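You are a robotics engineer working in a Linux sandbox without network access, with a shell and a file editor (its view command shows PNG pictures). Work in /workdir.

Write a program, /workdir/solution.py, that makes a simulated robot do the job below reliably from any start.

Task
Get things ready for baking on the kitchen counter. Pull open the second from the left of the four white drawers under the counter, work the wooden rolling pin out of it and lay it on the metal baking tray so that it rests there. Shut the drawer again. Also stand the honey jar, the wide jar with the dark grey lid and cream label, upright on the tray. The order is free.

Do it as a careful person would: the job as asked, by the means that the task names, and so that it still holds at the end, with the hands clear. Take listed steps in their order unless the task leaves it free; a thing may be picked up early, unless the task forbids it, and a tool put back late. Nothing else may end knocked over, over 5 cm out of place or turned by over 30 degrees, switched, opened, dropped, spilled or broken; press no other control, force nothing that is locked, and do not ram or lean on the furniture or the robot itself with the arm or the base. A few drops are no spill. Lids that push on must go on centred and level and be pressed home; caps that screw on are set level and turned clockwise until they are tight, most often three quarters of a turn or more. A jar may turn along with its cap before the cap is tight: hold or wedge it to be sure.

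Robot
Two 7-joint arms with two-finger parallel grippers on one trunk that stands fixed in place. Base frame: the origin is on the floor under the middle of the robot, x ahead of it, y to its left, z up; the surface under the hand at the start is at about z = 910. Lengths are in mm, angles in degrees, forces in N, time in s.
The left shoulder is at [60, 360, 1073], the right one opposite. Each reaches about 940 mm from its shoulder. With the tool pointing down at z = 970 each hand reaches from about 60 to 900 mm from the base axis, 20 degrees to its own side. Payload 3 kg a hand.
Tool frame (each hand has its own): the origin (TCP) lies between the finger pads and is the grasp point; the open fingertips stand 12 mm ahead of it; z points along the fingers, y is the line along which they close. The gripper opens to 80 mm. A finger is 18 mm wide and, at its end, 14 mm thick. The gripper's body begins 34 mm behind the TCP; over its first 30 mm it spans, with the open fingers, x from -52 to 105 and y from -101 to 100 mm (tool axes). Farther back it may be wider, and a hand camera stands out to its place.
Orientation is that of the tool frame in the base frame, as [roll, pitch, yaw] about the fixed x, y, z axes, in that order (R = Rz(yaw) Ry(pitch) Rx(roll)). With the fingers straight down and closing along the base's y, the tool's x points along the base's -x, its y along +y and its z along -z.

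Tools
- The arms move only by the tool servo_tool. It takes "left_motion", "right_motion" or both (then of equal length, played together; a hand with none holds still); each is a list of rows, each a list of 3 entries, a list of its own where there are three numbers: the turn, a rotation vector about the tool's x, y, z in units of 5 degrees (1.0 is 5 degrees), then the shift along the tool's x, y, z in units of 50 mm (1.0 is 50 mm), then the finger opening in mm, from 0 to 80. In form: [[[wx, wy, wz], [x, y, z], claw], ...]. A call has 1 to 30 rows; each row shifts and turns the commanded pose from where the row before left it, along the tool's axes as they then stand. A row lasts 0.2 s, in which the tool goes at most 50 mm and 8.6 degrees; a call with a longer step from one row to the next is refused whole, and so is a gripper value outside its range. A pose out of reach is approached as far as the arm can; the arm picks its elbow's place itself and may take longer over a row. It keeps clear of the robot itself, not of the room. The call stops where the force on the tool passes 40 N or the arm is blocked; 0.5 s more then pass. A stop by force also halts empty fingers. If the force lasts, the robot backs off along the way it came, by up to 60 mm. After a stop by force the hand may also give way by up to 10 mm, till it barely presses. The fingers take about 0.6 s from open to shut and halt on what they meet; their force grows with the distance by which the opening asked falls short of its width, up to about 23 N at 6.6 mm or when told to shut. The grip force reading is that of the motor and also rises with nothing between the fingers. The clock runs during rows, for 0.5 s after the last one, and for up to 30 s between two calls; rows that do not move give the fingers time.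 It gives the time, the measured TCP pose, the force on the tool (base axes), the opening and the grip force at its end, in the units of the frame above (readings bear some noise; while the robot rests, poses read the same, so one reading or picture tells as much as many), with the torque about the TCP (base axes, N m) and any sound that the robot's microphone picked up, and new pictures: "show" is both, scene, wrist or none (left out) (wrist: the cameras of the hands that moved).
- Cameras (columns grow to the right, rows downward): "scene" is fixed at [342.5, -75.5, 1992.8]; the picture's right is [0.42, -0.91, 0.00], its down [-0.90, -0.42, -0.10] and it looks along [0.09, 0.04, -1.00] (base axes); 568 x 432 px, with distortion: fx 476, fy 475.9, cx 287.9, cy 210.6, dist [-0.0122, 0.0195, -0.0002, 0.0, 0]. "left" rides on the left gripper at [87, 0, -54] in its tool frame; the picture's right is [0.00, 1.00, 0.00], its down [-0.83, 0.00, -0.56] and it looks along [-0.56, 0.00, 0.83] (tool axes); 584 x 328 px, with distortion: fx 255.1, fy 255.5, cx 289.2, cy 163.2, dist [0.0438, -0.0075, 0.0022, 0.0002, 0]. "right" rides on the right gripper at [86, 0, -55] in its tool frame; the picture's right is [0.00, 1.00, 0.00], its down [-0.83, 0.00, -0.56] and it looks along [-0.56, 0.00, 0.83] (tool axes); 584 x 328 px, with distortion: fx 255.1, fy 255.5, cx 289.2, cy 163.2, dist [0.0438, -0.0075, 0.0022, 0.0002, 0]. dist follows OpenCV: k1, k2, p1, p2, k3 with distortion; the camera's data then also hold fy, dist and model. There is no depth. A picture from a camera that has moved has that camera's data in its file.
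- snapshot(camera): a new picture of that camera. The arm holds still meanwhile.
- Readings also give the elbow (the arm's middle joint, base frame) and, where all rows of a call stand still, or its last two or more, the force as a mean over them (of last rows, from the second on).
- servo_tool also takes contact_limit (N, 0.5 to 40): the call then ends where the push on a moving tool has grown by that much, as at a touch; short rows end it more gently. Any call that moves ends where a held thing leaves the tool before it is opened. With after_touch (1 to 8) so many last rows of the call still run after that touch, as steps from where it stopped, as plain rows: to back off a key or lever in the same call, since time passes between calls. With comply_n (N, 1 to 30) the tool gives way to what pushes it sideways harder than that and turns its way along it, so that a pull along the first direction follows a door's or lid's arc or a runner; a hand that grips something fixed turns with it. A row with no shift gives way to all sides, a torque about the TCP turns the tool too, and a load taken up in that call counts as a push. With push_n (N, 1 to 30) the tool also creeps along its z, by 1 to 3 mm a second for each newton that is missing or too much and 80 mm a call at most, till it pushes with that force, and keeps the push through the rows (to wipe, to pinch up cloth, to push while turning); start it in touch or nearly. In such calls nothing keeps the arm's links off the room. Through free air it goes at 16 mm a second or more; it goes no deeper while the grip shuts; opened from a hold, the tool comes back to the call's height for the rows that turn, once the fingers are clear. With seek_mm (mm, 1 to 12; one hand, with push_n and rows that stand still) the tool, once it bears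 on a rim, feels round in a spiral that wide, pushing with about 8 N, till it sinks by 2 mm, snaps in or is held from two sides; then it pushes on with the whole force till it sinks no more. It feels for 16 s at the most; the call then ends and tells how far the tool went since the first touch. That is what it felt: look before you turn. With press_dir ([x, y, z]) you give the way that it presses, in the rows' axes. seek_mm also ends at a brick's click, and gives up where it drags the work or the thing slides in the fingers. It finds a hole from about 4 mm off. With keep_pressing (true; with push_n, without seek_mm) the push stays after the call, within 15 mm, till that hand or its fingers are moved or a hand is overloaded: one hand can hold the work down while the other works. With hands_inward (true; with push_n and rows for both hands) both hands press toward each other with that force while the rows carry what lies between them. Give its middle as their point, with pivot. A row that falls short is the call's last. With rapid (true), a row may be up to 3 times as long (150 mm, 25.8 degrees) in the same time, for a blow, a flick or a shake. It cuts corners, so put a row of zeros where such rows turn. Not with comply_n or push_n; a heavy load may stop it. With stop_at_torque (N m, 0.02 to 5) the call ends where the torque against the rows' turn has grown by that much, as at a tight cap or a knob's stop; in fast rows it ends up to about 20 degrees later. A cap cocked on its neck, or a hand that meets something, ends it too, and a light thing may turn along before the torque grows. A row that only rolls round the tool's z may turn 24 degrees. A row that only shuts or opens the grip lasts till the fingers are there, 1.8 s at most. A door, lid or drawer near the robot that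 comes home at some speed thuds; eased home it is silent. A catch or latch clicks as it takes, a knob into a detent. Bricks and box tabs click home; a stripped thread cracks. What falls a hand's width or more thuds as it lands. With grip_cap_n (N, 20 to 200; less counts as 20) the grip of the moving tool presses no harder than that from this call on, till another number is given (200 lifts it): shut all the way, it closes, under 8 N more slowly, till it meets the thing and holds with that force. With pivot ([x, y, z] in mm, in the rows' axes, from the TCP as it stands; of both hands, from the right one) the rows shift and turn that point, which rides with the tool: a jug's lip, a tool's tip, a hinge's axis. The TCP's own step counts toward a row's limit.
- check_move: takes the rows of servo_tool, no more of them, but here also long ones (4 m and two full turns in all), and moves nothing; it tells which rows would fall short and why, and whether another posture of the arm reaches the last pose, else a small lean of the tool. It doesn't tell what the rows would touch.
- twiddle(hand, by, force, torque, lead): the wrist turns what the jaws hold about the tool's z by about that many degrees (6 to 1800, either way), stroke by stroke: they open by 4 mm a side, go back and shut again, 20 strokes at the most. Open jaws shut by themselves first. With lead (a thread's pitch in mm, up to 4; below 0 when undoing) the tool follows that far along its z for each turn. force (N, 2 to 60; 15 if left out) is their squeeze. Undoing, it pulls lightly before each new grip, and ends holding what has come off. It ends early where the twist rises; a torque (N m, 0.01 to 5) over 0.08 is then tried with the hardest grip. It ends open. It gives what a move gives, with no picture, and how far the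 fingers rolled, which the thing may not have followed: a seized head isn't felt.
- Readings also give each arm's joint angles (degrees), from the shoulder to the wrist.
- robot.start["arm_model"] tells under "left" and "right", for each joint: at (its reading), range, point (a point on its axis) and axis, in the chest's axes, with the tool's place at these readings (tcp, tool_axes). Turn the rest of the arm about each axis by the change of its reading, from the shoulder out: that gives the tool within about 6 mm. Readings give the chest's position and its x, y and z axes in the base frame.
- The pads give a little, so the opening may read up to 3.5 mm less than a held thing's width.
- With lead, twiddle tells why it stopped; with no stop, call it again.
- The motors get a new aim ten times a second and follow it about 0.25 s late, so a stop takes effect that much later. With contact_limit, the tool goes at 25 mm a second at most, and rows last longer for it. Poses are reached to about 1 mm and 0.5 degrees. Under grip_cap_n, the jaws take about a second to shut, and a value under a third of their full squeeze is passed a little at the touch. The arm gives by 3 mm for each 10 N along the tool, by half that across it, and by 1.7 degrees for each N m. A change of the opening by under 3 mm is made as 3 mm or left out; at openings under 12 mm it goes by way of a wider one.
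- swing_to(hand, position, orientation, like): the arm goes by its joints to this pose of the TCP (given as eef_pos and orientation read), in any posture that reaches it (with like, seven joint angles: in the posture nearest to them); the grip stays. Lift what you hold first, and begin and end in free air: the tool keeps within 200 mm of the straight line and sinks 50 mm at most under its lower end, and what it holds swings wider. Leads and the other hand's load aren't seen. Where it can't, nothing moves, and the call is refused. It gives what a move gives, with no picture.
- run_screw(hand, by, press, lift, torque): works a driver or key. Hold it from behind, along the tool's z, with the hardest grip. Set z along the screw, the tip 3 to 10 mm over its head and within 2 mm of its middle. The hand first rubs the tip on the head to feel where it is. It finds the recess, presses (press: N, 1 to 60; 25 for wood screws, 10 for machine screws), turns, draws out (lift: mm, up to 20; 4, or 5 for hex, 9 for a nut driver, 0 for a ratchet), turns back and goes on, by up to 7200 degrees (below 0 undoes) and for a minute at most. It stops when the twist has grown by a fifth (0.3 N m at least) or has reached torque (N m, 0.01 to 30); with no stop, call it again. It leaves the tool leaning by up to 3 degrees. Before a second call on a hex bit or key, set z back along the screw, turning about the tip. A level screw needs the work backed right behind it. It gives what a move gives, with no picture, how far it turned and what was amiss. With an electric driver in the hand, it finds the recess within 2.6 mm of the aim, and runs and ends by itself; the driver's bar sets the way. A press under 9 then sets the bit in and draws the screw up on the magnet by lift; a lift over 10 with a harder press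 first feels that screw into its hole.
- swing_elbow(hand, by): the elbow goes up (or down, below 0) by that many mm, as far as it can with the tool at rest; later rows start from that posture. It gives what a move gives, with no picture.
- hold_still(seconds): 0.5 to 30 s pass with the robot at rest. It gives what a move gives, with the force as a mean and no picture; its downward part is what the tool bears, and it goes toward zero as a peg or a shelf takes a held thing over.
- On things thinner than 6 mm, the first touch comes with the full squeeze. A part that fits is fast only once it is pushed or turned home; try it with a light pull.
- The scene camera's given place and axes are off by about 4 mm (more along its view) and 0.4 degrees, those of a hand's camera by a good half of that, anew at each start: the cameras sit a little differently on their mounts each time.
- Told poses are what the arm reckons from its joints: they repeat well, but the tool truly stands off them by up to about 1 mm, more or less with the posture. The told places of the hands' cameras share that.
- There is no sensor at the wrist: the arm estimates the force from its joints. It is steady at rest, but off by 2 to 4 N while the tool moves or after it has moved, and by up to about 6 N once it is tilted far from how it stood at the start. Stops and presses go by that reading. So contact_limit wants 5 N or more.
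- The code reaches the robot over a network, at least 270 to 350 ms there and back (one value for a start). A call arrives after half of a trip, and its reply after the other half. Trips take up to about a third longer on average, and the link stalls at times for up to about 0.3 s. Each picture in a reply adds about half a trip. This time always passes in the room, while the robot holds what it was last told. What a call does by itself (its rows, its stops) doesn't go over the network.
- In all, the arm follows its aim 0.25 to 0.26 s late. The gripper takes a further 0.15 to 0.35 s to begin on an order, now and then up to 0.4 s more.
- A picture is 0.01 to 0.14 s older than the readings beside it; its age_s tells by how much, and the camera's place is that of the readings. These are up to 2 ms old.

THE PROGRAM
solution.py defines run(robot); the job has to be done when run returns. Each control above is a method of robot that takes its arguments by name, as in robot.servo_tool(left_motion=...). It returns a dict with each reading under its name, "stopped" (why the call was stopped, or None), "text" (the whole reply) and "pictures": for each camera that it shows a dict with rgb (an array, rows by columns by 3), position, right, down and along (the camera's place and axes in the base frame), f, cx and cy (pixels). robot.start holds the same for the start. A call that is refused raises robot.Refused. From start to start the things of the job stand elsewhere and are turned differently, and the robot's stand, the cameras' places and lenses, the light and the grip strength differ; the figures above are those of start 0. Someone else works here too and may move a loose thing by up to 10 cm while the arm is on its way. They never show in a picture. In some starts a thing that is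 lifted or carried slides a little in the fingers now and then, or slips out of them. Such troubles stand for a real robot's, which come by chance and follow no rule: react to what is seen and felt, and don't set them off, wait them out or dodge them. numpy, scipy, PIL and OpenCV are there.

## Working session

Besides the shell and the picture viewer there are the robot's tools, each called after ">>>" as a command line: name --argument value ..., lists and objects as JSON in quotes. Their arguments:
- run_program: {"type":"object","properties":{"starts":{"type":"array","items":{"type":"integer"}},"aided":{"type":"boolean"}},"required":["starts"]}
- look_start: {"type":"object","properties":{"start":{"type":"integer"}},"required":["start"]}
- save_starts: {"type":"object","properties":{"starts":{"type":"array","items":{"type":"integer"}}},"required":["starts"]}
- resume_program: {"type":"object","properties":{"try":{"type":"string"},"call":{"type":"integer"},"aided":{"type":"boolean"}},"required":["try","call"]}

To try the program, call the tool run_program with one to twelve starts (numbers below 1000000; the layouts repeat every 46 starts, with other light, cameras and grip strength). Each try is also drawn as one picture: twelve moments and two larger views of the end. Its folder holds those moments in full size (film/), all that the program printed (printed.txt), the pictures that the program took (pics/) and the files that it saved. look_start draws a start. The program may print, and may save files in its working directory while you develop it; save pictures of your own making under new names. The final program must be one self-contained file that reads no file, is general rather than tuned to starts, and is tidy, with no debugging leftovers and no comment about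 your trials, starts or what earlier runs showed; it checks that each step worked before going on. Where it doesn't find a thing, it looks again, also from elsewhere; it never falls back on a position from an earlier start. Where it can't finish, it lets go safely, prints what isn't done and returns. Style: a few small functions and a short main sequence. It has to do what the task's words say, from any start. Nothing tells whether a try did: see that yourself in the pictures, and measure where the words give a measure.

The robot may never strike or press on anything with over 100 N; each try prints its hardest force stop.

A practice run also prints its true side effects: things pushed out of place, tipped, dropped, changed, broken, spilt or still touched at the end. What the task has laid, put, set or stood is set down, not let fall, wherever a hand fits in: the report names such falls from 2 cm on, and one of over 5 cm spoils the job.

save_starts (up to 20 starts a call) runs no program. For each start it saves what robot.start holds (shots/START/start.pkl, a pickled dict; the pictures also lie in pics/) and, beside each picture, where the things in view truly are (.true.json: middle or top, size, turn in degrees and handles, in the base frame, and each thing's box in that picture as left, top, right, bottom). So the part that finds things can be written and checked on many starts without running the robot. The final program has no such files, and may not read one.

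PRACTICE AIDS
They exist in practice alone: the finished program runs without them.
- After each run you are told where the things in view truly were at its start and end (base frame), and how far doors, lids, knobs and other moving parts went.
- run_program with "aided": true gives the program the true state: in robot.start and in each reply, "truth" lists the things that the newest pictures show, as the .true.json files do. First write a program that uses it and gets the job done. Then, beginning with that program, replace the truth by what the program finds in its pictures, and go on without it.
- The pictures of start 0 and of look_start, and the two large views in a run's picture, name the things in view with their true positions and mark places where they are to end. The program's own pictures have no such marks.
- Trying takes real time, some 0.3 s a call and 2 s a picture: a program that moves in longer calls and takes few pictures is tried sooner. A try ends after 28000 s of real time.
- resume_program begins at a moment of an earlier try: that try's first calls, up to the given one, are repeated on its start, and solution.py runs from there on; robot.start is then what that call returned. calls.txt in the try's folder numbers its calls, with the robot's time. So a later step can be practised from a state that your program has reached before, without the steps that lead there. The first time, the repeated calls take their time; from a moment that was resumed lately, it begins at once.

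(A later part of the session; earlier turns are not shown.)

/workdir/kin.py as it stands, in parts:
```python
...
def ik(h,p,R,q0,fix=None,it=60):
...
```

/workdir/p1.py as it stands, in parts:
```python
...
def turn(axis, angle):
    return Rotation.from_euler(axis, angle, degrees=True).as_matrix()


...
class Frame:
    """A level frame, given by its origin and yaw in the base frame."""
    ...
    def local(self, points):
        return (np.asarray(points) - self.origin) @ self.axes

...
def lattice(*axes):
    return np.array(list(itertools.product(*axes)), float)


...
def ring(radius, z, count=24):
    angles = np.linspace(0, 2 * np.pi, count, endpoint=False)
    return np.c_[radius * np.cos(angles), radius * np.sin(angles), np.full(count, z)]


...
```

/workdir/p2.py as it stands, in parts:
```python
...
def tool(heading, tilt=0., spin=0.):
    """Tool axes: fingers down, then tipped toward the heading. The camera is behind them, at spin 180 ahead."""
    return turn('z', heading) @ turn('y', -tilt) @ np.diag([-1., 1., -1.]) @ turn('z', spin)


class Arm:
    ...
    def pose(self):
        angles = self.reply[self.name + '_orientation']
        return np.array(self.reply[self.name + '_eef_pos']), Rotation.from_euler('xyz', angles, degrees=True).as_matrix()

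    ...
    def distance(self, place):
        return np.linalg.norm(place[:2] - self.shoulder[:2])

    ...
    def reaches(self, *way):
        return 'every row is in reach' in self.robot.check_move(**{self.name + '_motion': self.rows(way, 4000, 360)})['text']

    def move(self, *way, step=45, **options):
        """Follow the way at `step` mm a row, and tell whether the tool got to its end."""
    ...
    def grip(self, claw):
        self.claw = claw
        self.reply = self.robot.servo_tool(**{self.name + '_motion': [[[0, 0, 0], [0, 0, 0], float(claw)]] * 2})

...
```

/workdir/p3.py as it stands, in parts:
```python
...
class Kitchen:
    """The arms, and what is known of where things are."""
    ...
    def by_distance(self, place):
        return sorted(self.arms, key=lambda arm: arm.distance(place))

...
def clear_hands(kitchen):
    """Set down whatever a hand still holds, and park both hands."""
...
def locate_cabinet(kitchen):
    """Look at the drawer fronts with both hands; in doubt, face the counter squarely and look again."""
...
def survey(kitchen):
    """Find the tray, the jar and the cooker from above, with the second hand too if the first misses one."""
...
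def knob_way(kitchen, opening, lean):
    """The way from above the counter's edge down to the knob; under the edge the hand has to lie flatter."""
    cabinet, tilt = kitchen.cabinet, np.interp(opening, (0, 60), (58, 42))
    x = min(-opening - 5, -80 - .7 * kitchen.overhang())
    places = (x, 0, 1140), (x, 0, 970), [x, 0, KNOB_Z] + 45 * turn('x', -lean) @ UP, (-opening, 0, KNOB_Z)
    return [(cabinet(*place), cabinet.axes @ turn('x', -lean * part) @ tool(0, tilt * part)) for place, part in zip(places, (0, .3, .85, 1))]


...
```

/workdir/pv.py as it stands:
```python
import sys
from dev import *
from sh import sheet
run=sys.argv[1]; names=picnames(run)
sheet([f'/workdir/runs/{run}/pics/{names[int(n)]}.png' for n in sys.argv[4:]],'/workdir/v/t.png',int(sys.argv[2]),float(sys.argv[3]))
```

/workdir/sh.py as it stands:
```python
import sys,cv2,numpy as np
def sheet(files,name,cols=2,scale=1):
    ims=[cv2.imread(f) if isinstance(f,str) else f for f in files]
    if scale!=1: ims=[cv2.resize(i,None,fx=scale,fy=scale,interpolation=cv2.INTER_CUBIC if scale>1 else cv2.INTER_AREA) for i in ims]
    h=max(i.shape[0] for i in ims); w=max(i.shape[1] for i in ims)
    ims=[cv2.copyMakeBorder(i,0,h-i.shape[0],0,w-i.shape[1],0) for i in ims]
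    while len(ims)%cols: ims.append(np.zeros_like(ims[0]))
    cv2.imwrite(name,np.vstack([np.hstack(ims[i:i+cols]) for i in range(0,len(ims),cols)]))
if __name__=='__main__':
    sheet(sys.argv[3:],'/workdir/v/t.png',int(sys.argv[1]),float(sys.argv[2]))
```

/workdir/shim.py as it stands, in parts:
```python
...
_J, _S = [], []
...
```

```bash
cd /workdir; cat > e13.py <<'EOF'

def slide2(kitchen, target, arm, lean):
    def at_knob(opening):
        return knob_way(kitchen, opening, lean)[-1]
    clear_hands(kitchen)
    n0 = len(_J)
    arm.claw = 56
    ok = [arm.move(*knob_way(kitchen, kitchen.opening, lean)[:3])]
    if ok[0]:
        ok.append(arm.move(at_knob(kitchen.opening), step=5, contact_limit=8))
        arm.grip(0)
        if target > 0:
            ok.append(arm.move(at_knob(max(60, kitchen.opening)), at_knob(target), step=10))
        else:
            ok.append(arm.move(at_knob(min(60, kitchen.opening)), at_knob(min(20, kitchen.opening)), step=10))
            arm.move(at_knob(-13), step=3, contact_limit=25)
        kitchen.opening = max(-kitchen.cabinet.local(arm.pose[0])[0], 0)
        arm.grip(56)
        way = knob_way(kitchen, kitchen.opening, lean)[2::-1]
        arm.move(way[0], step=15)
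        arm.move(*way[1:])
    lo=np.array([-164,-99,-164,6,-164,-33,-209]); hi=np.array([164,99,164,174,164,179,119])
    Q=np.array([q for _,h,q in _J[n0:] if h==arm.name]); M=np.minimum(Q-lo,hi-Q).min(0)
    return f"{''.join('ny'[int(o)] for o in ok)} {kitchen.opening:.0f} j{M.argmin()+1}:{M.min():.0f} (j6 {M[5]:.0f})"

def run(robot):
    kitchen = Kitchen(robot)
    locate_cabinet(kitchen); clear_hands(kitchen); survey(kitchen); clear_hands(kitchen)
    for size in (15, 30):
        for arm in kitchen.by_distance(kitchen.cabinet.origin)[::-1]:
            lean = -size * arm.side
            clear_hands(kitchen)
            way = knob_way(kitchen, 0, lean)
            more = -1
            for extra in (0, 5, 10, 15):
                p, a = way[-1]
                if not arm.reaches(*way, (p, a @ turn('y', -extra)), way[-1], knob_way(kitchen, 60, lean)[-1], *knob_way(kitchen, 140, lean)[::-1]): break
                more = extra
            s = f'{arm.name} {lean} d={arm.distance(kitchen.cabinet.origin):.0f} extra={more}'
            if more >= 0 and size == 15 or more >= 0 and arm is kitchen.by_distance(kitchen.cabinet.origin)[1]:
                if kitchen.opening < 12:
                    kitchen.opening = 0
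                    s += ' open ' + slide2(kitchen, 140, arm, lean)
                s += ' shut ' + slide2(kitchen, 0, arm, lean)
            print(s)
    clear_hands(kitchen)
EOF
python - <<'EOF'
import numpy as np
from scipy.spatial.transform import Rotation
exec(open('/workdir/p1.py').read()); exec(open('/workdir/p2.py').read())
print(np.allclose(tool(0,50)@turn('y',-8), tool(0,58)), np.allclose(tool(0,50)@turn('y',8), tool(0,58)))
EOF
cat p1.py p2.py p3.py e13.py shim.py > solution.py
```

```text
True False
```

>>> run_program --starts '[0,1,2,3,6,7,8,15,18,26,29,33]' --aided true

```text
start 0: the program ran to its end; ended at 198 s after 80 calls; force stops 0; side effects: none; picture: runs/023_start0/film.png
truly, at the start (base frame, mm): second counter drawer middle [671.0, 163.0, 731.0], slid to 0.0 (shut 0.0, open 370.0); baking tray middle [623.0, 52.0, 922.0], turned -44.0 degrees; jar of honey middle [864.0, -160.0, 962.0], turned 19.0 degrees; rice cooker lid middle [840.0, -440.0, 1135.0], turned -90.0 degrees; rice cooker lever middle [683.0, -462.0, 974.0], slid to -0.0 (shut 0.0, open 16.0); rice cooker pot middle [840.0, -440.0, 1033.0], turned -90.0 degrees; rice cooker middle [834.0, -441.0, 1005.0], turned -82.0 degrees; jug of lemonade middle [943.0, 290.0, 995.0], turned 110.0 degrees
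truly, at the end (base frame, mm): second counter drawer middle [671.0, 163.0, 731.0], slid to 0.4 (shut 0.0, open 370.0); baking tray middle [623.0, 52.0, 922.0], turned -44.0 degrees; jar of honey middle [864.0, -160.0, 962.0], turned 19.0 degrees
truly, parts that move: second counter drawer slides from 0 (shut) to 370 (open) mm: 0 at the start, 0 to 141.5 on the way, 0.4 at the end; rice cooker lever slides from 0 (shut) to 16 (open) mm: -0 at the start, -0 to -0 on the way, -0 at the end; first counter drawer slides from 0 (shut) to 370 (open) mm: 0 at the start, 0 to 0 on the way, 0 at the end; third counter drawer slides from 0 (shut) to 370 (open) mm: 0 at the start, 0 to 0 on the way, 0 at the end; second counter door turns from 0 (shut) to 100 (open) degrees: 0 at the start, 0 to 0 on the way, 0 at the end
right 15 d=663 extra=15 open yyy 140 j2:11 (j6 52) shut yyy 0 j2:11 (j6 52)
left -15 d=453 extra=15 open yyy 139 j6:1 (j6 1) shut yyy 0 j6:0 (j6 0)
right 30 d=663 extra=15 open yyy 141 j2:12 (j6 63) shut yyy 0 j7:19 (j6 74)
left -30 d=453 extra=10

start 1: the program ran to its end; ended at 197 s after 81 calls; force stops 1, the hardest at 51 N; side effects: none; picture: runs/023_start1/film.png
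truly, at the start (base frame, mm): second counter drawer middle [748.0, 271.0, 731.0], slid to 0.0 (shut 0.0, open 370.0); baking tray middle [810.0, 75.0, 922.0], turned -49.0 degrees; jar of honey middle [916.0, 319.0, 962.0], turned 48.0 degrees; jug of lemonade middle [850.0, 554.0, 995.0], turned 155.0 degrees
truly, at the end (base frame, mm): second counter drawer middle [748.0, 271.0, 731.0], slid to 0.1 (shut 0.0, open 370.0); baking tray middle [810.0, 75.0, 922.0], turned -49.0 degrees; jar of honey middle [916.0, 319.0, 962.0], turned 48.0 degrees
truly, parts that move: second counter drawer slides from 0 (shut) to 370 (open) mm: 0 at the start, 0 to 140.5 on the way, 0.1 at the end; first counter drawer slides from 0 (shut) to 370 (open) mm: 0 at the start, 0 to 0 on the way, 0 at the end; third counter drawer slides from 0 (shut) to 370 (open) mm: 0 at the start, 0 to 0 on the way, 0 at the end; second counter door turns from 0 (shut) to 100 (open) degrees: 0 at the start, 0 to 0 on the way, 0 at the end
right 15 d=735 extra=0 open yyy 140 j7:1 (j6 59) shut yyy 0 j5:3 (j6 45)
left -15 d=596 extra=15 open yyy 136 j7:-0 (j6 76) shut yyy 1 j7:-0 (j6 76)
right 30 d=735 extra=5 open yyy 140 j7:2 (j6 64) shut yyy 0 j7:7 (j6 59)
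left -30 d=596 extra=15

start 2: the program ran to its end; ended at 196 s after 80 calls; force stops 0; side effects: none; picture: runs/023_start2/film.png
truly, at the start (base frame, mm): second counter drawer middle [771.0, 112.0, 731.0], slid to 0.0 (shut 0.0, open 370.0); baking tray middle [701.0, -179.0, 922.0], turned -1.0 degrees; jar of honey middle [961.0, -218.0, 962.0], turned -19.0 degrees; rice cooker lever middle [783.0, -512.0, 974.0], slid to -0.0 (shut 0.0, open 16.0); jug of lemonade middle [1043.0, 240.0, 995.0], turned 110.0 degrees; bottle of vanilla essence middle [1000.0, 0.0, 965.0], turned -75.0 degrees
truly, at the end (base frame, mm): second counter drawer middle [771.0, 112.0, 731.0], slid to -0.0 (shut 0.0, open 370.0); baking tray middle [701.0, -179.0, 922.0], turned -1.0 degrees; jar of honey middle [961.0, -218.0, 962.0], turned -19.0 degrees
truly, parts that move: second counter drawer slides from 0 (shut) to 370 (open) mm: 0 at the start, 0 to 141 on the way, -0 at the end; rice cooker lever slides from 0 (shut) to 16 (open) mm: -0 at the start, -0 to -0 on the way, -0 at the end; first counter drawer slides from 0 (shut) to 370 (open) mm: 0 at the start, 0 to 0 on the way, 0 at the end; third counter drawer slides from 0 (shut) to 370 (open) mm: 0 at the start, 0 to 0 on the way, 0 at the end; second counter door turns from 0 (shut) to 100 (open) degrees: 0 at the start, 0 to 0 on the way, 0 at the end
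right 15 d=694 extra=15 open yyy 140 j7:0 (j6 88) shut yyy 0 j7:-0 (j6 56)
left -15 d=566 extra=15 open yyy 138 j7:-0 (j6 81) shut yyy 0 j6:9 (j6 9)
right 30 d=694 extra=15 open yyy 141 j7:12 (j6 100) shut yyy 0 j7:12 (j6 100)
left -30 d=566 extra=15

start 3: the program ran to its end; ended at 193 s after 78 calls; force stops 1, the hardest at 45 N; side effects: none; picture: runs/023_start3/film.png
truly, at the start (base frame, mm): second counter drawer middle [721.0, 162.0, 731.0], slid to 0.0 (shut 0.0, open 370.0); baking tray middle [668.0, 54.0, 922.0], turned 99.0 degrees; jar of honey middle [881.0, -136.0, 962.0], turned 160.0 degrees; rice cooker lever middle [733.0, -462.0, 974.0], slid to -0.0 (shut 0.0, open 16.0); rice cooker lid middle [890.0, -440.0, 1135.0], turned -90.0 degrees
truly, at the end (base frame, mm): second counter drawer middle [721.0, 162.0, 731.0], slid to -0.0 (shut 0.0, open 370.0); baking tray middle [668.0, 54.0, 922.0], turned 99.0 degrees; jar of honey middle [881.0, -136.0, 962.0], turned 160.0 degrees
truly, parts that move: second counter drawer slides from 0 (shut) to 370 (open) mm: 0 at the start, 0 to 138.8 on the way, -0 at the end; rice cooker lever slides from 0 (shut) to 16 (open) mm: -0 at the start, -0 to -0 on the way, -0 at the end; first counter drawer slides from 0 (shut) to 370 (open) mm: 0 at the start, 0 to 0 on the way, 0 at the end; third counter drawer slides from 0 (shut) to 370 (open) mm: 0 at the start, 0 to 0 on the way, 0 at the end; second counter door turns from 0 (shut) to 100 (open) degrees: 0 at the start, 0 to 0 on the way, 0 at the end
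right 15 d=697 extra=15 open yyy 137 j7:-0 (j6 80) shut yyy 0 j7:-1 (j6 72)
left -15 d=498 extra=0 open yyy 139 j6:0 (j6 0) shut yyy 0 j6:-0 (j6 -0)
right 30 d=697 extra=15 open yyy 136 j7:12 (j6 101) shut yyy 0 j7:12 (j6 99)
left -30 d=498 extra=15

start 6: the program ran to its end; ended at 187 s after 80 calls; force stops 2, the hardest at 46 N; side effects: none; picture: runs/023_start6/film.png
truly, at the start (base frame, mm): second counter drawer middle [771.0, 162.0, 731.0], slid to 0.0 (shut 0.0, open 370.0); baking tray middle [740.0, 80.0, 922.0], turned 118.0 degrees; jar of honey middle [933.0, -201.0, 962.0], turned 151.0 degrees; rice cooker lever middle [783.0, -462.0, 974.0], slid to -0.0 (shut 0.0, open 16.0)
truly, at the end (base frame, mm): second counter drawer middle [771.0, 162.0, 731.0], slid to 0.0 (shut 0.0, open 370.0); baking tray middle [740.0, 80.0, 922.0], turned 118.0 degrees; jar of honey middle [933.0, -201.0, 962.0], turned 151.0 degrees
truly, parts that move: second counter drawer slides from 0 (shut) to 370 (open) mm: 0 at the start, 0 to 138.8 on the way, 0 at the end; rice cooker lever slides from 0 (shut) to 16 (open) mm: -0 at the start, -0 to -0 on the way, -0 at the end; first counter drawer slides from 0 (shut) to 370 (open) mm: 0 at the start, 0 to 0 on the way, 0 at the end; third counter drawer slides from 0 (shut) to 370 (open) mm: 0 at the start, 0 to 0 on the way, 0 at the end; second counter door turns from 0 (shut) to 100 (open) degrees: 0 at the start, 0 to 0 on the way, 0 at the end
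right 15 d=731 extra=15 open yyy 136 j7:2 (j6 92) shut yyy 0 j7:3 (j6 92)
left -15 d=543 extra=10 open yyy 140 j7:0 (j6 79) shut yyy 0 j6:-0 (j6 -0)
right 30 d=731 extra=15 open yyy 135 j7:16 (j6 100) shut yyy 0 j7:17 (j6 96)
left -30 d=543 extra=15

start 7: the program ran to its end; ended at 192 s after 84 calls; force stops 0; side effects: none; picture: runs/023_start7/film.png
truly, at the start (base frame, mm): second counter drawer middle [660.0, -430.0, 731.0], slid to 0.0 (shut 0.0, open 370.0); baking tray middle [588.0, -491.0, 922.0], turned -138.0 degrees; jar of honey middle [530.0, -802.0, 962.0], turned 152.0 degrees
truly, at the end (base frame, mm): second counter drawer middle [660.0, -430.0, 731.0], slid to -0.0 (shut 0.0, open 370.0); baking tray middle [588.0, -491.0, 922.0], turned -138.0 degrees; jar of honey middle [530.0, -802.0, 962.0], turned 152.0 degrees
truly, parts that move: second counter drawer slides from 0 (shut) to 370 (open) mm: 0 at the start, 0 to 140.4 on the way, -0 at the end; rice cooker lever slides from 0 (shut) to 16 (open) mm: -0 at the start, -0 to -0 on the way, -0 at the end; third counter drawer slides from 0 (shut) to 370 (open) mm: 0 at the start, 0 to 0 on the way, 0 at the end; first counter drawer slides from 0 (shut) to 370 (open) mm: 0 at the start, 0 to 0 on the way, 0 at the end; second counter door turns from 0 (shut) to 100 (open) degrees: 0 at the start, 0 to 0 on the way, 0 at the end
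left -15 d=793 extra=15 open yyy 140 j7:5 (j6 59) shut yyy 0 j7:6 (j6 59)
right 15 d=463 extra=15 open yyy 139 j7:19 (j6 40) shut yyy 1 j4:25 (j6 41)
left -30 d=793 extra=15 open yyy 140 j7:17 (j6 69) shut yyy 0 j7:19 (j6 71)
right 30 d=463 extra=15

start 8: the program ran to its end; ended at 189 s after 80 calls; force stops 0; side effects: none; picture: runs/023_start8/film.png
truly, at the start (base frame, mm): second counter drawer middle [671.0, 112.0, 731.0], slid to 0.0 (shut 0.0, open 370.0); baking tray middle [622.0, -84.0, 922.0], turned -75.0 degrees; jar of honey middle [853.0, -182.0, 962.0], turned 78.0 degrees; jug of lemonade middle [943.0, 240.0, 995.0], turned 110.0 degrees; rice cooker lever middle [683.0, -512.0, 974.0], slid to -0.0 (shut 0.0, open 16.0); rice cooker lid middle [840.0, -490.0, 1135.0], turned -90.0 degrees; cumin jar middle [880.0, -80.0, 955.0], turned -75.0 degrees; bottle of vanilla essence middle [900.0, 0.0, 965.0], turned -75.0 degrees; tin of peas middle [970.0, 105.0, 952.0], turned -75.0 degrees; bottle of soy sauce middle [960.0, -210.0, 1027.0], turned -75.0 degrees; rice cooker pot middle [840.0, -490.0, 1033.0], turned -90.0 degrees; rice cooker middle [834.0, -491.0, 1005.0], turned -82.0 degrees
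truly, at the end (base frame, mm): second counter drawer middle [671.0, 112.0, 731.0], slid to 0.4 (shut 0.0, open 370.0); baking tray middle [622.0, -84.0, 922.0], turned -75.0 degrees; jar of honey middle [853.0, -182.0, 962.0], turned 78.0 degrees; rice cooker lever middle [683.0, -512.0, 974.0], slid to -0.0 (shut 0.0, open 16.0)
truly, parts that move: second counter drawer slides from 0 (shut) to 370 (open) mm: 0 at the start, 0 to 139.2 on the way, 0.4 at the end; rice cooker lever slides from 0 (shut) to 16 (open) mm: -0 at the start, -0 to -0 on the way, -0 at the end; first counter drawer slides from 0 (shut) to 370 (open) mm: 0 at the start, 0 to 0 on the way, 0 at the end; third counter drawer slides from 0 (shut) to 370 (open) mm: 0 at the start, 0 to 0 on the way, 0 at the end; second counter door turns from 0 (shut) to 100 (open) degrees: 0 at the start, 0 to 0 on the way, 0 at the end
right 15 d=624 extra=15 open yyy 139 j7:0 (j6 51) shut yyy 0 j2:14 (j6 45)
left -15 d=477 extra=15 open yyy 139 j4:10 (j6 10) shut yyy 0 j6:8 (j6 8)
right 30 d=624 extra=15 open yyy 139 j7:4 (j6 100) shut yyy 0 j2:13 (j6 56)
left -30 d=477 extra=15

start 15: the program ran to its end; ended at 198 s after 80 calls; force stops 0; side effects: none; picture: runs/023_start15/film.png
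truly, at the start (base frame, mm): second counter drawer middle [771.0, 13.0, 731.0], slid to 0.0 (shut 0.0, open 370.0); baking tray middle [727.0, -157.0, 922.0], turned -140.0 degrees; jar of honey middle [980.0, -260.0, 962.0], turned -75.0 degrees
truly, at the end (base frame, mm): second counter drawer middle [771.0, 13.0, 731.0], slid to -0.0 (shut 0.0, open 370.0); baking tray middle [727.0, -157.0, 922.0], turned -140.0 degrees; jar of honey middle [980.0, -260.0, 962.0], turned -75.0 degrees
truly, parts that move: second counter drawer slides from 0 (shut) to 370 (open) mm: 0 at the start, 0 to 140.3 on the way, -0 at the end; rice cooker lever slides from 0 (shut) to 16 (open) mm: -0 at the start, -0 to -0 on the way, -0 at the end; first counter drawer slides from 0 (shut) to 370 (open) mm: 0 at the start, 0 to 0 on the way, 0 at the end; third counter drawer slides from 0 (shut) to 370 (open) mm: 0 at the start, 0 to 0 on the way, 0 at the end; second counter door turns from 0 (shut) to 100 (open) degrees: 0 at the start, 0 to 0 on the way, 0 at the end
right 15 d=632 extra=15 open yyy 139 j7:0 (j6 79) shut yyy 0 j7:0 (j6 28)
left -15 d=620 extra=15 open yyy 137 j7:-0 (j6 80) shut yyy 0 j7:-0 (j6 82)
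right 30 d=632 extra=15 open yyy 139 j7:4 (j6 95) shut yyy 0 j7:5 (j6 99)
left -30 d=620 extra=15

start 18: the program ran to its end; ended at 141 s after 60 calls; force stops 0; side effects: none; picture: runs/023_start18/film.png
truly, at the start (base frame, mm): second counter drawer middle [721.0, 212.0, 731.0], slid to 0.0 (shut 0.0, open 370.0); baking tray middle [738.0, 6.0, 922.0], turned -91.0 degrees; jar of honey middle [907.0, -83.0, 962.0], turned 71.0 degrees
truly, at the end (base frame, mm): second counter drawer middle [721.0, 212.0, 731.0], slid to 0.1 (shut 0.0, open 370.0); baking tray middle [738.0, 6.0, 922.0], turned -91.0 degrees; jar of honey middle [907.0, -83.0, 962.0], turned 71.0 degrees
truly, parts that move: second counter drawer slides from 0 (shut) to 370 (open) mm: 0 at the start, 0 to 139.4 on the way, 0.1 at the end; rice cooker lever slides from 0 (shut) to 16 (open) mm: -0 at the start, -0 to -0 on the way, -0 at the end; first counter drawer slides from 0 (shut) to 370 (open) mm: 0 at the start, 0 to 0 on the way, 0 at the end; third counter drawer slides from 0 (shut) to 370 (open) mm: 0 at the start, 0 to 0 on the way, 0 at the end; second counter door turns from 0 (shut) to 100 (open) degrees: 0 at the start, 0 to 0 on the way, 0 at the end
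right 15 d=732 extra=15 open yyy 140 j7:2 (j6 97) shut yyy 0 j7:2 (j6 94)
left -15 d=482 extra=-1
right 30 d=732 extra=15 open yyy 140 j7:16 (j6 98) shut yyy 0 j7:16 (j6 94)
left -30 d=482 extra=10

start 26: the program ran to its end; ended at 183 s after 80 calls; force stops 0; side effects: none; picture: runs/023_start26/film.png
truly, at the start (base frame, mm): second counter drawer middle [671.0, 13.0, 731.0], slid to 0.0 (shut 0.0, open 370.0); baking tray middle [634.0, -102.0, 922.0], turned 155.0 degrees; jar of honey middle [870.0, -298.0, 962.0], turned 171.0 degrees; jug of lemonade middle [943.0, 140.0, 995.0], turned 110.0 degrees; rice cooker lever middle [683.0, -612.0, 974.0], slid to -0.0 (shut 0.0, open 16.0); cumin jar middle [880.0, -180.0, 955.0], turned -75.0 degrees; rice cooker lid middle [840.0, -590.0, 1135.0], turned -90.0 degrees; tin of peas middle [970.0, 5.0, 952.0], turned -75.0 degrees; bottle of vanilla essence middle [900.0, -100.0, 965.0], turned -75.0 degrees; third counter drawer middle [671.0, -302.0, 731.0], slid to 0.0 (shut 0.0, open 370.0); bottle of soy sauce middle [960.0, -310.0, 1027.0], turned -75.0 degrees; rice cooker pot middle [840.0, -590.0, 1033.0], turned -90.0 degrees
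truly, at the end (base frame, mm): second counter drawer middle [671.0, 13.0, 731.0], slid to -0.0 (shut 0.0, open 370.0); baking tray middle [634.0, -102.0, 922.0], turned 155.0 degrees; jar of honey middle [870.0, -298.0, 962.0], turned 171.0 degrees
truly, parts that move: second counter drawer slides from 0 (shut) to 370 (open) mm: 0 at the start, 0 to 139.6 on the way, -0 at the end; rice cooker lever slides from 0 (shut) to 16 (open) mm: -0 at the start, -0 to -0 on the way, -0 at the end; third counter drawer slides from 0 (shut) to 370 (open) mm: 0 at the start, 0 to 0 on the way, 0 at the end; first counter drawer slides from 0 (shut) to 370 (open) mm: 0 at the start, 0 to 0 on the way, 0 at the end; second counter door turns from 0 (shut) to 100 (open) degrees: 0 at the start, 0 to 0 on the way, 0 at the end
right 15 d=554 extra=15 open yyy 138 j2:19 (j6 30) shut yyy 1 j2:18 (j6 31)
left -15 d=536 extra=15 open yyy 140 j2:20 (j6 26) shut yyy 1 j2:19 (j6 27)
right 30 d=554 extra=15 open yyy 139 j2:19 (j6 42) shut yyy 0 j2:16 (j6 43)
left -30 d=536 extra=15

start 29: the program ran to its end; ended at 187 s after 80 calls; force stops 0; side effects: none; picture: runs/023_start29/film.png
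truly, at the start (base frame, mm): second counter drawer middle [721.0, -38.0, 731.0], slid to 0.0 (shut 0.0, open 370.0); baking tray middle [693.0, -199.0, 922.0], turned -23.0 degrees; jar of honey middle [930.0, -310.0, 962.0], turned -75.0 degrees; rice cooker lever middle [733.0, -662.0, 974.0], slid to -0.0 (shut 0.0, open 16.0)
truly, at the end (base frame, mm): second counter drawer middle [721.0, -38.0, 731.0], slid to -0.0 (shut 0.0, open 370.0); baking tray middle [693.0, -199.0, 922.0], turned -23.0 degrees; jar of honey middle [930.0, -310.0, 962.0], turned -75.0 degrees
truly, parts that move: second counter drawer slides from 0 (shut) to 370 (open) mm: 0 at the start, 0 to 140.9 on the way, -0 at the end; rice cooker lever slides from 0 (shut) to 16 (open) mm: -0 at the start, -0 to -0 on the way, -0 at the end; third counter drawer slides from 0 (shut) to 370 (open) mm: 0 at the start, 0 to 0 on the way, 0 at the end; first counter drawer slides from 0 (shut) to 370 (open) mm: 0 at the start, 0 to 0 on the way, 0 at the end; second counter door turns from 0 (shut) to 100 (open) degrees: 0 at the start, 0 to 0 on the way, 0 at the end
left -15 d=604 extra=15 open yyy 138 j2:10 (j6 36) shut yyy 0 j2:18 (j6 32)
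right 15 d=558 extra=15 open yyy 140 j2:17 (j6 20) shut yyy 0 j2:19 (j6 20)
left -30 d=604 extra=15 open yyy 140 j7:2 (j6 103) shut yyy 0 j2:17 (j6 44)
right 30 d=558 extra=15

start 33: the program ran to its end; ended at 191 s after 84 calls; force stops 0; side effects: none; picture: runs/023_start33/film.png
truly, at the start (base frame, mm): second counter drawer middle [660.0, -359.0, 731.0], slid to 0.0 (shut 0.0, open 370.0); baking tray middle [521.0, -380.0, 922.0], turned 140.0 degrees; jar of honey middle [567.0, -686.0, 962.0], turned 147.0 degrees; rice cooker lid middle [354.0, -905.0, 1135.0], turned -135.0 degrees; rice cooker lever middle [227.0, -810.0, 974.0], slid to -0.0 (shut 0.0, open 16.0); rice cooker pot middle [354.0, -905.0, 1033.0], turned -135.0 degrees; cumin jar middle [672.0, -643.0, 955.0], turned -120.0 degrees; rice cooker middle [349.0, -901.0, 1005.0], turned -127.0 degrees; bottle of soy sauce middle [637.0, -792.0, 1027.0], turned -120.0 degrees; jar of instant coffee middle [714.0, -714.0, 972.0], turned -120.0 degrees; bottle of vanilla essence middle [743.0, -601.0, 965.0], turned -120.0 degrees; third counter drawer middle [437.0, -582.0, 731.0], slid to 0.0 (shut 0.0, open 370.0)
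truly, at the end (base frame, mm): second counter drawer middle [660.0, -359.0, 731.0], slid to -0.0 (shut 0.0, open 370.0); baking tray middle [521.0, -380.0, 922.0], turned 140.0 degrees; jar of honey middle [567.0, -686.0, 962.0], turned 147.0 degrees; rice cooker lid middle [354.0, -905.0, 1135.0], turned -135.0 degrees; rice cooker lever middle [227.0, -810.0, 974.0], slid to -0.0 (shut 0.0, open 16.0)
truly, parts that move: second counter drawer slides from 0 (shut) to 370 (open) mm: 0 at the start, 0 to 139.9 on the way, -0 at the end; rice cooker lever slides from 0 (shut) to 16 (open) mm: -0 at the start, -0 to -0 on the way, -0 at the end; third counter drawer slides from 0 (shut) to 370 (open) mm: 0 at the start, 0 to 0 on the way, 0 at the end; first counter drawer slides from 0 (shut) to 370 (open) mm: 0 at the start, 0 to 0 on the way, 0 at the end; second counter door turns from 0 (shut) to 100 (open) degrees: 0 at the start, 0 to 0 on the way, 0 at the end
left -15 d=739 extra=10 open yyy 138 j7:1 (j6 68) shut yyy 0 j7:3 (j6 54)
right 15 d=479 extra=15 open yyy 140 j7:22 (j6 51) shut yyy 0 j2:25 (j6 51)
left -30 d=739 extra=15 open yyy 137 j7:8 (j6 71) shut yyy 0 j7:8 (j6 71)
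right 30 d=479 extra=15
```

```bash
cd /workdir; for s in 1 3 6; do echo == $s; python lg.py 023_start$s | grep -n -B2 -A2 -i "stopped in" | grep -v "touch" | head -30; done
```

```text
== 1
34-30 R [g slide2] 71 [508 31 759] [-161 40 -121] F [-3 3 0] gap 26
35-31 R slide2 74 [593 116 759] [-156 50 -116] F [-7 6 -2] gap 26
37-33 R [g slide2] 79 [609 130 758] [-154 54 -112] F [2 1 2] gap 56
38-34 R slide2 81 [542 76 804] [-161 48 -120] F [2 -1 -1] gap 56
--
52-51 L [g slide2] 124 [512 35 761] [160 40 -148] F [-9 10 8] gap 26
53-52 L slide2 128 [594 117 761] [156 50 -153] F [-16 13 15] gap 26
54:53 L slide2 131 [607 130 761] [153 54 -156] F [-4 2 7] gap 26 stopped in row 11 (L hand): the force on the tool passed its limit at 51 N (the readings are from after the stop)
55-54 L [g slide2] 133 [607 130 761] [154 54 -156] F [1 1 3] gap 56
56-55 L slide2 135 [560 60 803] [161 47 -149] F [0 -1 1] gap 56
--
71-71 R [g slide2] 179 [509 30 758] [-142 35 -110] F [-1 2 -1] gap 25
72-72 R slide2 182 [593 114 758] [-137 43 -101] F [-4 5 -2] gap 25
74-74 R [g slide2] 187 [609 130 758] [-133 46 -97] F [1 0 -1] gap 56
75-75 R slide2 190 [535 84 799] [-144 43 -108] F [4 0 0] gap 56
== 3
28-28 R [g slide2] 68 [382 162 760] [-160 40 -167] F [2 -10 1] gap 25
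29-29 R slide2 72 [499 162 759] [-156 50 -162] F [-1 -20 1] gap 25
30:30 R slide2 75 [518 162 759] [-154 54 -159] F [-1 -2 -2] gap 25 stopped in row 10 (R hand): the force on the tool passed its limit at 45 N (the readings are from after the stop)
31-31 R [g slide2] 77 [518 162 759] [-154 54 -159] F [-1 -1 -3] gap 56
32-32 R slide2 79 [438 178 803] [-161 48 -166] F [0 -2 -4] gap 56
--
47-47 L [g slide2] 121 [378 163 760] [160 40 167] F [1 -3 0] gap 25
48-48 L slide2 124 [497 164 759] [157 50 161] F [-2 -6 -1] gap 25
50-50 L [g slide2] 129 [518 163 759] [154 54 158] F [0 1 -1] gap 56
51-51 L slide2 132 [438 154 803] [161 48 166] F [0 1 -2] gap 56
--
65-68 R [g slide2] 175 [383 163 762] [-142 36 -156] F [-2 -7 1] gap 25
66-69 R slide2 179 [498 163 761] [-137 43 -148] F [-3 -16 8] gap 25
68-71 R [g slide2] 183 [519 163 760] [-134 46 -144] F [-1 0 -3] gap 56
69-72 R slide2 185 [438 188 799] [-144 43 -154] F [1 -1 -4] gap 56
== 6
28-28 R [g slide2] 62 [434 162 760] [-160 40 -167] F [2 -13 5] gap 25
29-29 R slide2 65 [549 162 759] [-156 50 -162] F [-2 -25 8] gap 25
30:30 R slide2 68 [570 162 759] [-154 54 -159] F [-1 -6 1] gap 25 stopped in row 10 (R hand): the force on the tool passed its limit at 46 N (the readings are from after the stop)
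31-31 R [g slide2] 70 [570 162 759] [-154 54 -159] F [0 -3 0] gap 56
32-32 R slide2 72 [488 180 803] [-161 48 -166] F [2 0 0] gap 56
--
47-49 L [g slide2] 116 [428 162 760] [161 40 166] F [0 -13 0] gap 25
48-50 L slide2 119 [546 163 759] [157 50 161] F [-3 -20 -1] gap 25
50-52 L [g slide2] 124 [568 163 758] [153 54 157] F [0 -2 0] gap 56
51-53 L slide2 126 [487 156 803] [161 48 165] F [2 -3 -2] gap 56
--
65-70 R [g slide2] 169 [436 164 763] [-142 36 -156] F [-1 -10 6] gap 25
66-71 R slide2 172 [550 163 762] [-136 43 -147] F [-2 -21 12] gap 25
67:72 R slide2 175 [569 163 762] [-133 46 -144] F [-3 -5 2] gap 25 stopped in row 10 (R hand): the force on the tool passed its limit at 45 N (the readings are from after the stop)
68-73 R [g slide2] 177 [569 163 762] [-133 46 -144] F [1 -1 -1] gap 56
69-74 R slide2 179 [488 191 798] [-143 43 -153] F [2 -2 0] gap 56
```

```bash
cd /workdir; cat > t20.py <<'EOF'
import numpy as np
def note(*a): pass
for f in ('p1','p2','p3'): exec(open(f'/workdir/{f}.py').read())
class K: 
    cabinet=Frame(0,0,0)
    def overhang(s,*a): return s.o
k=K()
hand = np.r_[lattice([-32, 32], np.linspace(-101, 101, 21), [-34, -67, -100]), lattice([-52, 105], [-22, 22], [-40, -70]), ring(45, -140, 16), ring(55, -207, 16)]
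from scipy.spatial.transform import Slerp
for o in (0,43):
  k.o=o
  for lean in (0,15,22,30):
    way=knob_way(k,0,lean); out=[]
    for a,b in zip(way,way[1:]):
        m=[]
        for t in np.linspace(0,1,21):
            p=a[0]+(b[0]-a[0])*t; R=Slerp([0,1],Rotation.from_matrix([a[1],b[1]]))(t).as_matrix()
            P=p+hand@R.T
            d=lambda lo,hi: np.linalg.norm(np.maximum(np.maximum(np.array(lo)-P,P-hi),0),axis=1).min()
            m.append((d((0,-900,830),(700,900,910)),d((-o,-200,913),(300,200,935)),d((23,-900,600),(700,900,830))))
        out.append(np.min(m,0).round())
    print(o,lean,*out)
EOF
python t20.py; grep -h "slide_by_knob\|slide2" runs/02[0-3]_start*/log.txt | grep -o "F \[[^]]*\]" | python -c "
import sys,numpy as np
F=np.array([eval(l[2:]) for l in sys.stdin]); print(np.percentile(abs(F),[50,90,99,100],axis=0))"
```

```text
0 0 [118.  97. 200.] [ 66.  60. 107.] [ 8. 77. 29.]
0 15 [111.  91. 193.] [ 65.  60. 105.] [ 6. 75. 29.]
0 22 [108.  88. 189.] [ 64.  59. 103.] [ 6. 70. 29.]
0 30 [104.  85. 185.] [ 63.  58. 101.] [ 7. 62. 29.]
43 0 [135.  90. 214.] [ 95.  48. 136.] [ 8. 59. 29.]
43 15 [130.  83. 207.] [ 94.  47. 134.] [ 6. 55. 29.]
43 22 [127.  80. 204.] [ 94.  46. 132.] [ 6. 48. 29.]
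43 30 [124.  77. 200.] [ 93.  46. 131.] [ 7. 41. 29.]
[[ 1.1    1.1    1.3  ]
 [ 3.4    5.9    3.7  ]
 [ 7.408 19.6   10.578]
 [27.3   27.3   15.5  ]]
```

```bash
cd /workdir; python lg.py 022_start14 1 60
```

```text
1 R locate_cabinet 2 [290 -300 1129] [-180 8 -180] F [0 0 0] gap 80
2 L locate_cabinet 4 [291 300 1130] [-180 8 -180] F [0 -2 -1] gap 80
3 snap R locate_cabinet (drawer [771 162 731] 0) (tray [703 16 922] -127 0) (jar [947 -124 962] 147 0)
4 snap L locate_cabinet
  # cabinet 1.03 1.5
5 swing R [park] 10 [330 -520 1250] [-180 0 160] F [-1 1 0] gap 80
6 swing L [park] 12 [330 520 1250] [-180 0 -160] F [0 -2 -2] gap 80
7 L aim 15 [606 11 1254] [180 -1 -180] F [0 0 1] gap 80
8 snap L survey
9 L aim 17 [666 -29 1277] [-180 12 178] F [-1 -1 -1] gap 80
10 snap L survey
11 L aim 20 [557 -161 1288] [180 20 166] F [1 0 -1] gap 80
12 snap L survey
  # jar 0.55
  # tray 0.82
  # cooker 0.4
13 swing L [park] 25 [330 520 1251] [180 0 -160] F [0 -1 0] gap 80
14 L aim 28 [628 400 1319] [-180 14 101] F [0 -1 0] gap 80
15 swing R [pick_jar] 33 [771 -168 1220] [-180 -58 15] F [1 0 -1] gap 80
16 snap R follow_jar
  # jar 0.8
  # heading 15.13 15.13 58.0 25.41
18 R pick_jar 36 [878 -138 1048] [-180 -58 15] F [1 0 -2] gap 80
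19 snap R follow_jar (jar [993 -97 962] 146 0)
  # jar 0.69
stand_jar: the jar was moved
20 R withdraw 39 [804 -158 1095] [-180 -58 15] F [2 0 -2] gap 80
21 R withdraw 40 [737 -176 1200] [180 -58 16] F [2 0 -3] gap 80
22 swing R [park] 45 [330 -520 1250] [180 0 160] F [0 1 0] gap 80
23 swing L [park] 48 [330 520 1250] [-180 0 -160] F [1 -1 -1] gap 80
24 L aim 52 [605 12 1253] [-180 -1 -180] F [0 -1 -1] gap 80
25 snap L survey
26 L aim 55 [667 -30 1276] [180 12 178] F [2 -1 0] gap 80
27 snap L survey
28 L aim 57 [556 -162 1289] [-180 20 166] F [-1 0 -2] gap 80
29 snap L survey
  # jar 0.51
  # tray 0.81
  # cooker 0.41
30 swing L [park] 61 [331 521 1250] [-180 0 -160] F [0 -2 0] gap 80
31 L aim 66 [627 401 1318] [-180 14 102] F [0 -1 -1] gap 80
32 swing R [pick_jar] 70 [817 -142 1220] [-180 -58 16] F [2 0 -2] gap 80
33 snap R follow_jar
  # jar 0.95
34 check R jar_heading row 1 2 3 4 (row 1: the arm is stretched; 70 mm and 1°; no clear posture reaches the last pose from here)
35 check R jar_heading row 1 2 3 4 (row 1: the arm is stretched; 70 mm and 3°; no clear posture reaches the last pose from here)
36 check R jar_heading row 1 2 3 4 (row 1: the arm is stretched; 71 mm and 0°; no clear posture reaches the last pose from here)
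37 check R jar_heading row 1 2 3 4 (row 1: the arm is stretched; 71 mm and 3°; no clear posture reaches the last pose from here)
38 check R jar_heading row 1 2 3 4 (row 1: the arm is stretched; 72 mm and 0°; no clear posture reaches the last pose from here)
39 check R jar_heading row 1 2 3 4 (row 1: the arm is stretched; 73 mm and 5°; no clear posture reaches the last pose from here)
40 check R jar_heading row 1 2 3 4 (row 1: the arm is stretched; 74 mm and 2°; no clear posture reaches the last pose from here)
41 check R jar_heading row 1 2 3 4 (row 1: the arm is stretched; 76 mm and 6°; no clear posture reaches the last pose from here)
42 check R jar_heading row 1 2 3 4 (row 1: the arm is stretched; 78 mm and 3°; no clear posture reaches the last pose from here)
43 check R jar_heading row 1 2 3 4 (row 1: the arm is stretched; 79 mm and 7°; no clear posture reaches the last pose from here)
44 check R jar_heading row 1 2 3 4 (row 1: joint 7; 82 mm and 4°; no clear posture reaches the last pose from here)
45 check R jar_heading row 1 2 3 4 (row 1: joint 7; 86 mm and 5°; no clear posture reaches the last pose from here)
46 check R jar_heading row 1 2 3 4 (row 1: the arm is stretched; 82 mm and 9°; no clear posture reaches the last pose from here)
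47 check R jar_heading row 1 2 3 4 (row 1: joint 7; 93 mm and 7°; no clear posture reaches the last pose from here)
48 check R jar_heading row 1 2 3 4 (row 1: the arm is stretched; 88 mm and 11°; no clear posture reaches the last pose from here)
49 check R jar_heading row 1 2 3 4 (row 1: joint 7; 99 mm and 8°; no clear posture reaches the last pose from here)
50 check R jar_heading row 1 2 3 4 (row 1: the arm is stretched; 93 mm and 12°; no clear posture reaches the last pose from here)
51 check R jar_heading row 1 2 3 4 (row 1: the arm is stretched; 100 mm and 15°; no clear posture reaches the last pose from here)
52 check R jar_heading (row 1: joint 7; 108 mm and 11°; no clear posture reaches the last pose from here)
53 check R jar_heading row 1 2 3 4 (row 1: the arm is stretched; 105 mm and 17°; no clear posture reaches the last pose from here)
54 check R jar_heading (row 1: joint 7; 115 mm and 13°; no clear posture reaches the last pose from here)
55 check R jar_heading row 1 2 3 4 (row 1: the arm is stretched; 111 mm and 19°; no clear posture reaches the last pose from here)
56 check R jar_heading (row 1: joint 7; 125 mm and 16°; no clear posture reaches the last pose from here)
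57 check R jar_heading row 1 2 3 4 (row 1: the arm is stretched; 118 mm and 22°; no clear posture reaches the last pose from here)
58 check R jar_heading (row 1: joint 7; 132 mm and 18°; no clear posture reaches the last pose from here)
59 check R jar_heading row 1 2 3 4 (row 1: the arm is stretched; 124 mm and 24°; no clear posture reaches the last pose from here)
60 check R jar_heading (row 1: joint 7; 142 mm and 21°; no clear posture reaches the last pose from here)
```

```bash
cd /workdir; grep "^34 \|^32 \|^33 " runs/022_start14/log.txt; grep "^(32," runs/022_start14/joints.txt; grep "^(33," runs/022_start14/state.txt; python - <<'EOF'
from kin import *
np.set_printoptions(precision=0,suppress=True,linewidth=150)
import sys
exec(open('/workdir/p1.py').read()); exec(open('/workdir/p2.py').read())
sh=np.array([60,-360,1073.])
q0=[15,10,0,100,0,20,-180]
for spin in (180,0):
 for tilt in (50,58,62,66,70,75,80,90):
  out=[]
  for z in (1004,1046):
    q=np.array(q0 if spin else [15,10,0,100,0,20,0],float); last=None
    for d in range(700,1100,4):
        p=sh*[1,1,0]+[d*np.cos(.27),d*np.sin(.27),z]
        q1=ik('right',p,tool(np.degrees(.27),tilt,spin),q,it=150)
        if q1 is None:
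            if last: break
            continue
        q=q1; last=d
    out.append((last,q.round()))
  print(spin,tilt,out)
EOF
```

```text
32 swing right ['swing:374', 'pick_jar:592'] 70.4 [816.8, -141.7, 1220.0] [-179.9, -57.9, 16.1] F [1.6, -0.5, -1.5] gap 80.0  
33 snap right follow_jar:583 ('baking tray', [703.0, 16.0, 922.0], -127.0, 0, None) ('jar of honey', [993.0, -97.0, 962.0], 146.0, 0, None)
34 check right jar_heading:575 and would fall short: row 1, 2, 3, 4 (row 1: the arm is stretched; short by 70.0 mm and 1.0 degrees; no clear posture reaches the last pose from here)
(32, 'right', [8.5, 19.6, 7.8, 95.6, -8.7, 7.2, -173.6])
(33, {'cabinet': [568.6652408115298, 160.43136068975045, 0.12], 'tray': [703.5479824708959, 16.056846551728157, 52.815], 'jar': [982.7599120973166, -94.4219210484217], 'pin': None, 'cooker': [929.8791995147735, -418.81338554273054], 'opening': 0.0, 'pin_taken': False}, [80.0, 80.0])
180 50 [(932, array([  15.,   70.,    0.,   37.,   -0.,   23., -180.])), (932, array([  15.,   68.,    0.,   35.,   -0.,   27., -180.]))]
180 58 [(940, array([  15.,   75.,   -0.,   32.,    0.,   15., -180.])), (940, array([  15.,   70.,   -0.,   35.,    0.,   17., -180.]))]
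180 62 [(940, array([  15.,   75.,   -0.,   35.,    0.,    8., -180.])), (940, array([  16.,   70.,   -0.,   38.,    0.,   10., -180.]))]
180 66 [(940, array([  15.,   76.,   -0.,   34.,    0.,    3., -180.])), (944, array([  15.,   76.,   -0.,   29.,    0.,    9., -180.]))]
180 70 [(936, array([  15.,   76.,   -0.,   38.,   -0.,   -4., -180.])), (940, array([  15.,   73.,   -0.,   37.,    0.,   -0., -180.]))]
180 75 [(932, array([  15.,   78.,   -0.,   38.,   -0.,  -10., -180.])), (940, array([  15.,   80.,   -0.,   28.,   -0.,   -2., -180.]))]
180 80 [(928, array([  15.,   82.,   -0.,   32.,   -0.,  -14., -180.])), (932, array([  15.,   76.,   -0.,   36.,   -0.,  -13., -180.]))]
180 90 [(908, array([  15.,   84.,   -0.,   34.,    0.,  -28., -180.])), (916, array([  15.,   81.,   -0.,   34.,    0.,  -25., -180.]))]
0 50 [(932, array([15., 70.,  0., 37., -0., 23.,  0.])), (932, array([15., 68.,  0., 35., -0., 27.,  0.]))]
0 58 [(940, array([15., 75., -0., 33.,  0., 14., -0.])), (940, array([15., 70., -0., 35.,  0., 17., -0.]))]
0 62 [(940, array([15., 75., -0., 35.,  0.,  8., -0.])), (940, array([15., 70., -0., 38.,  0., 10., -0.]))]
0 66 [(940, array([15., 76., -0., 34.,  0.,  3., -0.])), (944, array([15., 76., -0., 30.,  0.,  9., -0.]))]
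0 70 [(936, array([15., 76.,  0., 38., -0., -4.,  0.])), (940, array([15., 73., -0., 37.,  0., -0., -0.]))]
0 75 [(932, array([ 15.,  78.,  -0.,  38.,  -0., -10.,   0.])), (940, array([15., 79.,  0., 28., -0., -2.,  0.]))]
0 80 [(928, array([ 15.,  82.,  -0.,  32.,  -0., -14.,   0.])), (932, array([ 15.,  76.,  -0.,  36.,  -0., -13.,   0.]))]
0 90 [(908, array([ 15.,  84.,  -0.,  34.,  -0., -28.,   0.])), (916, array([ 15.,  81.,  -0.,  34.,  -0., -25.,   0.]))]
```

```bash
cd /workdir; grep "^(34," runs/022_start14/state.txt; python lg.py 022_start14 60 400 | grep -v "check R jar_heading" | head -70; python pv.py 022_start14 3 1 16 19 33
```

```text
(34, {'cabinet': [568.6652408115298, 160.43136068975045, 0.12], 'tray': [703.5479824708959, 16.056846551728157, 52.815], 'jar': [1099.4945353109804, -158.57757351306392], 'pin': None, 'cooker': [929.8791995147735, -418.81338554273054], 'opening': 0.0, 'pin_taken': False}, [80.0, 80.0])
stand_jar: the jar is out of reach
65 swing R [park] 85 [330 -520 1250] [180 0 160] F [-1 0 0] gap 80
66 swing L [park] 88 [330 521 1250] [180 0 -160] F [0 -2 0] gap 80
67 L aim 92 [603 9 1254] [180 -1 180] F [-1 -2 -2] gap 80
68 snap L survey (drawer [771 162 731] 0) (tray [703 16 922] -127 0) (jar [993 -97 962] 146 0)
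69 L aim 93 [665 -28 1277] [180 12 178] F [0 -2 0] gap 80
70 snap L survey
71 L aim 96 [558 -162 1289] [-180 20 166] F [0 -1 -1] gap 80
72 snap L survey
  # jar 0.47
  # tray 0.81
  # cooker 0.4
73 swing L [park] 100 [331 520 1250] [-180 0 -160] F [0 -2 0] gap 80
74 L aim 104 [627 399 1318] [-180 14 101] F [0 -1 0] gap 80
75 swing R [pick_jar] 109 [819 -142 1220] [180 -58 16] F [1 -1 -1] gap 80
76 snap R follow_jar
  # jar 0.94
stand_jar: the jar is out of reach
108 swing R [park] 123 [330 -520 1250] [-180 0 160] F [-1 0 1] gap 80
109 swing L [park] 126 [330 520 1250] [-180 0 -160] F [0 -1 0] gap 80
110 L aim 130 [604 10 1257] [180 -1 -180] F [0 -1 0] gap 80
111 snap L survey
112 L aim 131 [665 -30 1274] [-180 12 178] F [0 0 -1] gap 80
113 snap L survey
114 L aim 134 [557 -161 1289] [180 20 166] F [1 -2 -2] gap 80
115 snap L survey
  # jar 0.5
  # tray 0.81
  # cooker 0.41
116 swing L [park] 139 [330 520 1250] [-180 0 -160] F [0 -1 1] gap 80
117 L aim 143 [627 399 1318] [180 14 101] F [0 -2 -1] gap 80
118 swing R [pick_jar] 148 [819 -143 1220] [-180 -58 16] F [2 0 -2] gap 80
119 snap R follow_jar
  # jar 0.95
stand_jar: the jar is out of reach
151 swing R [park] 162 [330 -520 1250] [-180 0 160] F [1 0 -1] gap 80
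152 swing L [park] 165 [330 520 1250] [180 0 -160] F [2 -1 -1] gap 80
153 L aim 169 [604 10 1256] [180 -1 180] F [-1 0 -1] gap 80
154 snap L survey
155 L aim 171 [666 -29 1276] [-180 12 178] F [1 -1 0] gap 80
156 snap L survey
157 L aim 173 [557 -162 1289] [180 20 166] F [1 0 -1] gap 80
158 snap L survey
  # jar 0.51
  # tray 0.81
  # cooker 0.4
159 swing L [park] 178 [330 520 1250] [-180 0 -160] F [2 -1 -1] gap 80
160 L aim 181 [627 400 1318] [180 14 101] F [0 -3 -1] gap 80
161 swing R [pick_jar] 186 [819 -142 1220] [180 -58 16] F [1 0 -2] gap 80
162 snap R follow_jar
  # jar 0.95
stand_jar: the jar is out of reach
194 swing R [park] 201 [330 -520 1250] [180 0 160] F [-1 1 0] gap 80
195 swing L [park] 204 [330 521 1250] [-180 0 -160] F [1 -2 0] gap 80
196 L aim 207 [605 10 1254] [180 -1 -180] F [1 -1 -1] gap 80
197 snap L survey
198 L aim 209 [665 -30 1276] [180 12 178] F [1 -1 -2] gap 80
199 snap L survey
200 L aim 211 [556 -161 1290] [-180 20 166] F [-1 -1 -2] gap 80
201 snap L survey
  # jar 0.48
  # tray 0.81
  # cooker 0.4
202 swing L [park] 216 [330 521 1250] [180 0 -160] F [1 -1 -2] gap 80
203 L aim 219 [627 400 1318] [-180 14 101] F [0 -1 -1] gap 80
204 swing R [pick_jar] 224 [818 -142 1220] [-180 -58 16] F [1 -1 -2] gap 80
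205 snap R follow_jar
  # jar 0.95
stand_jar: the jar is out of reach
237 swing R [park] 239 [330 -520 1250] [-180 0 160] F [0 0 0] gap 80
```

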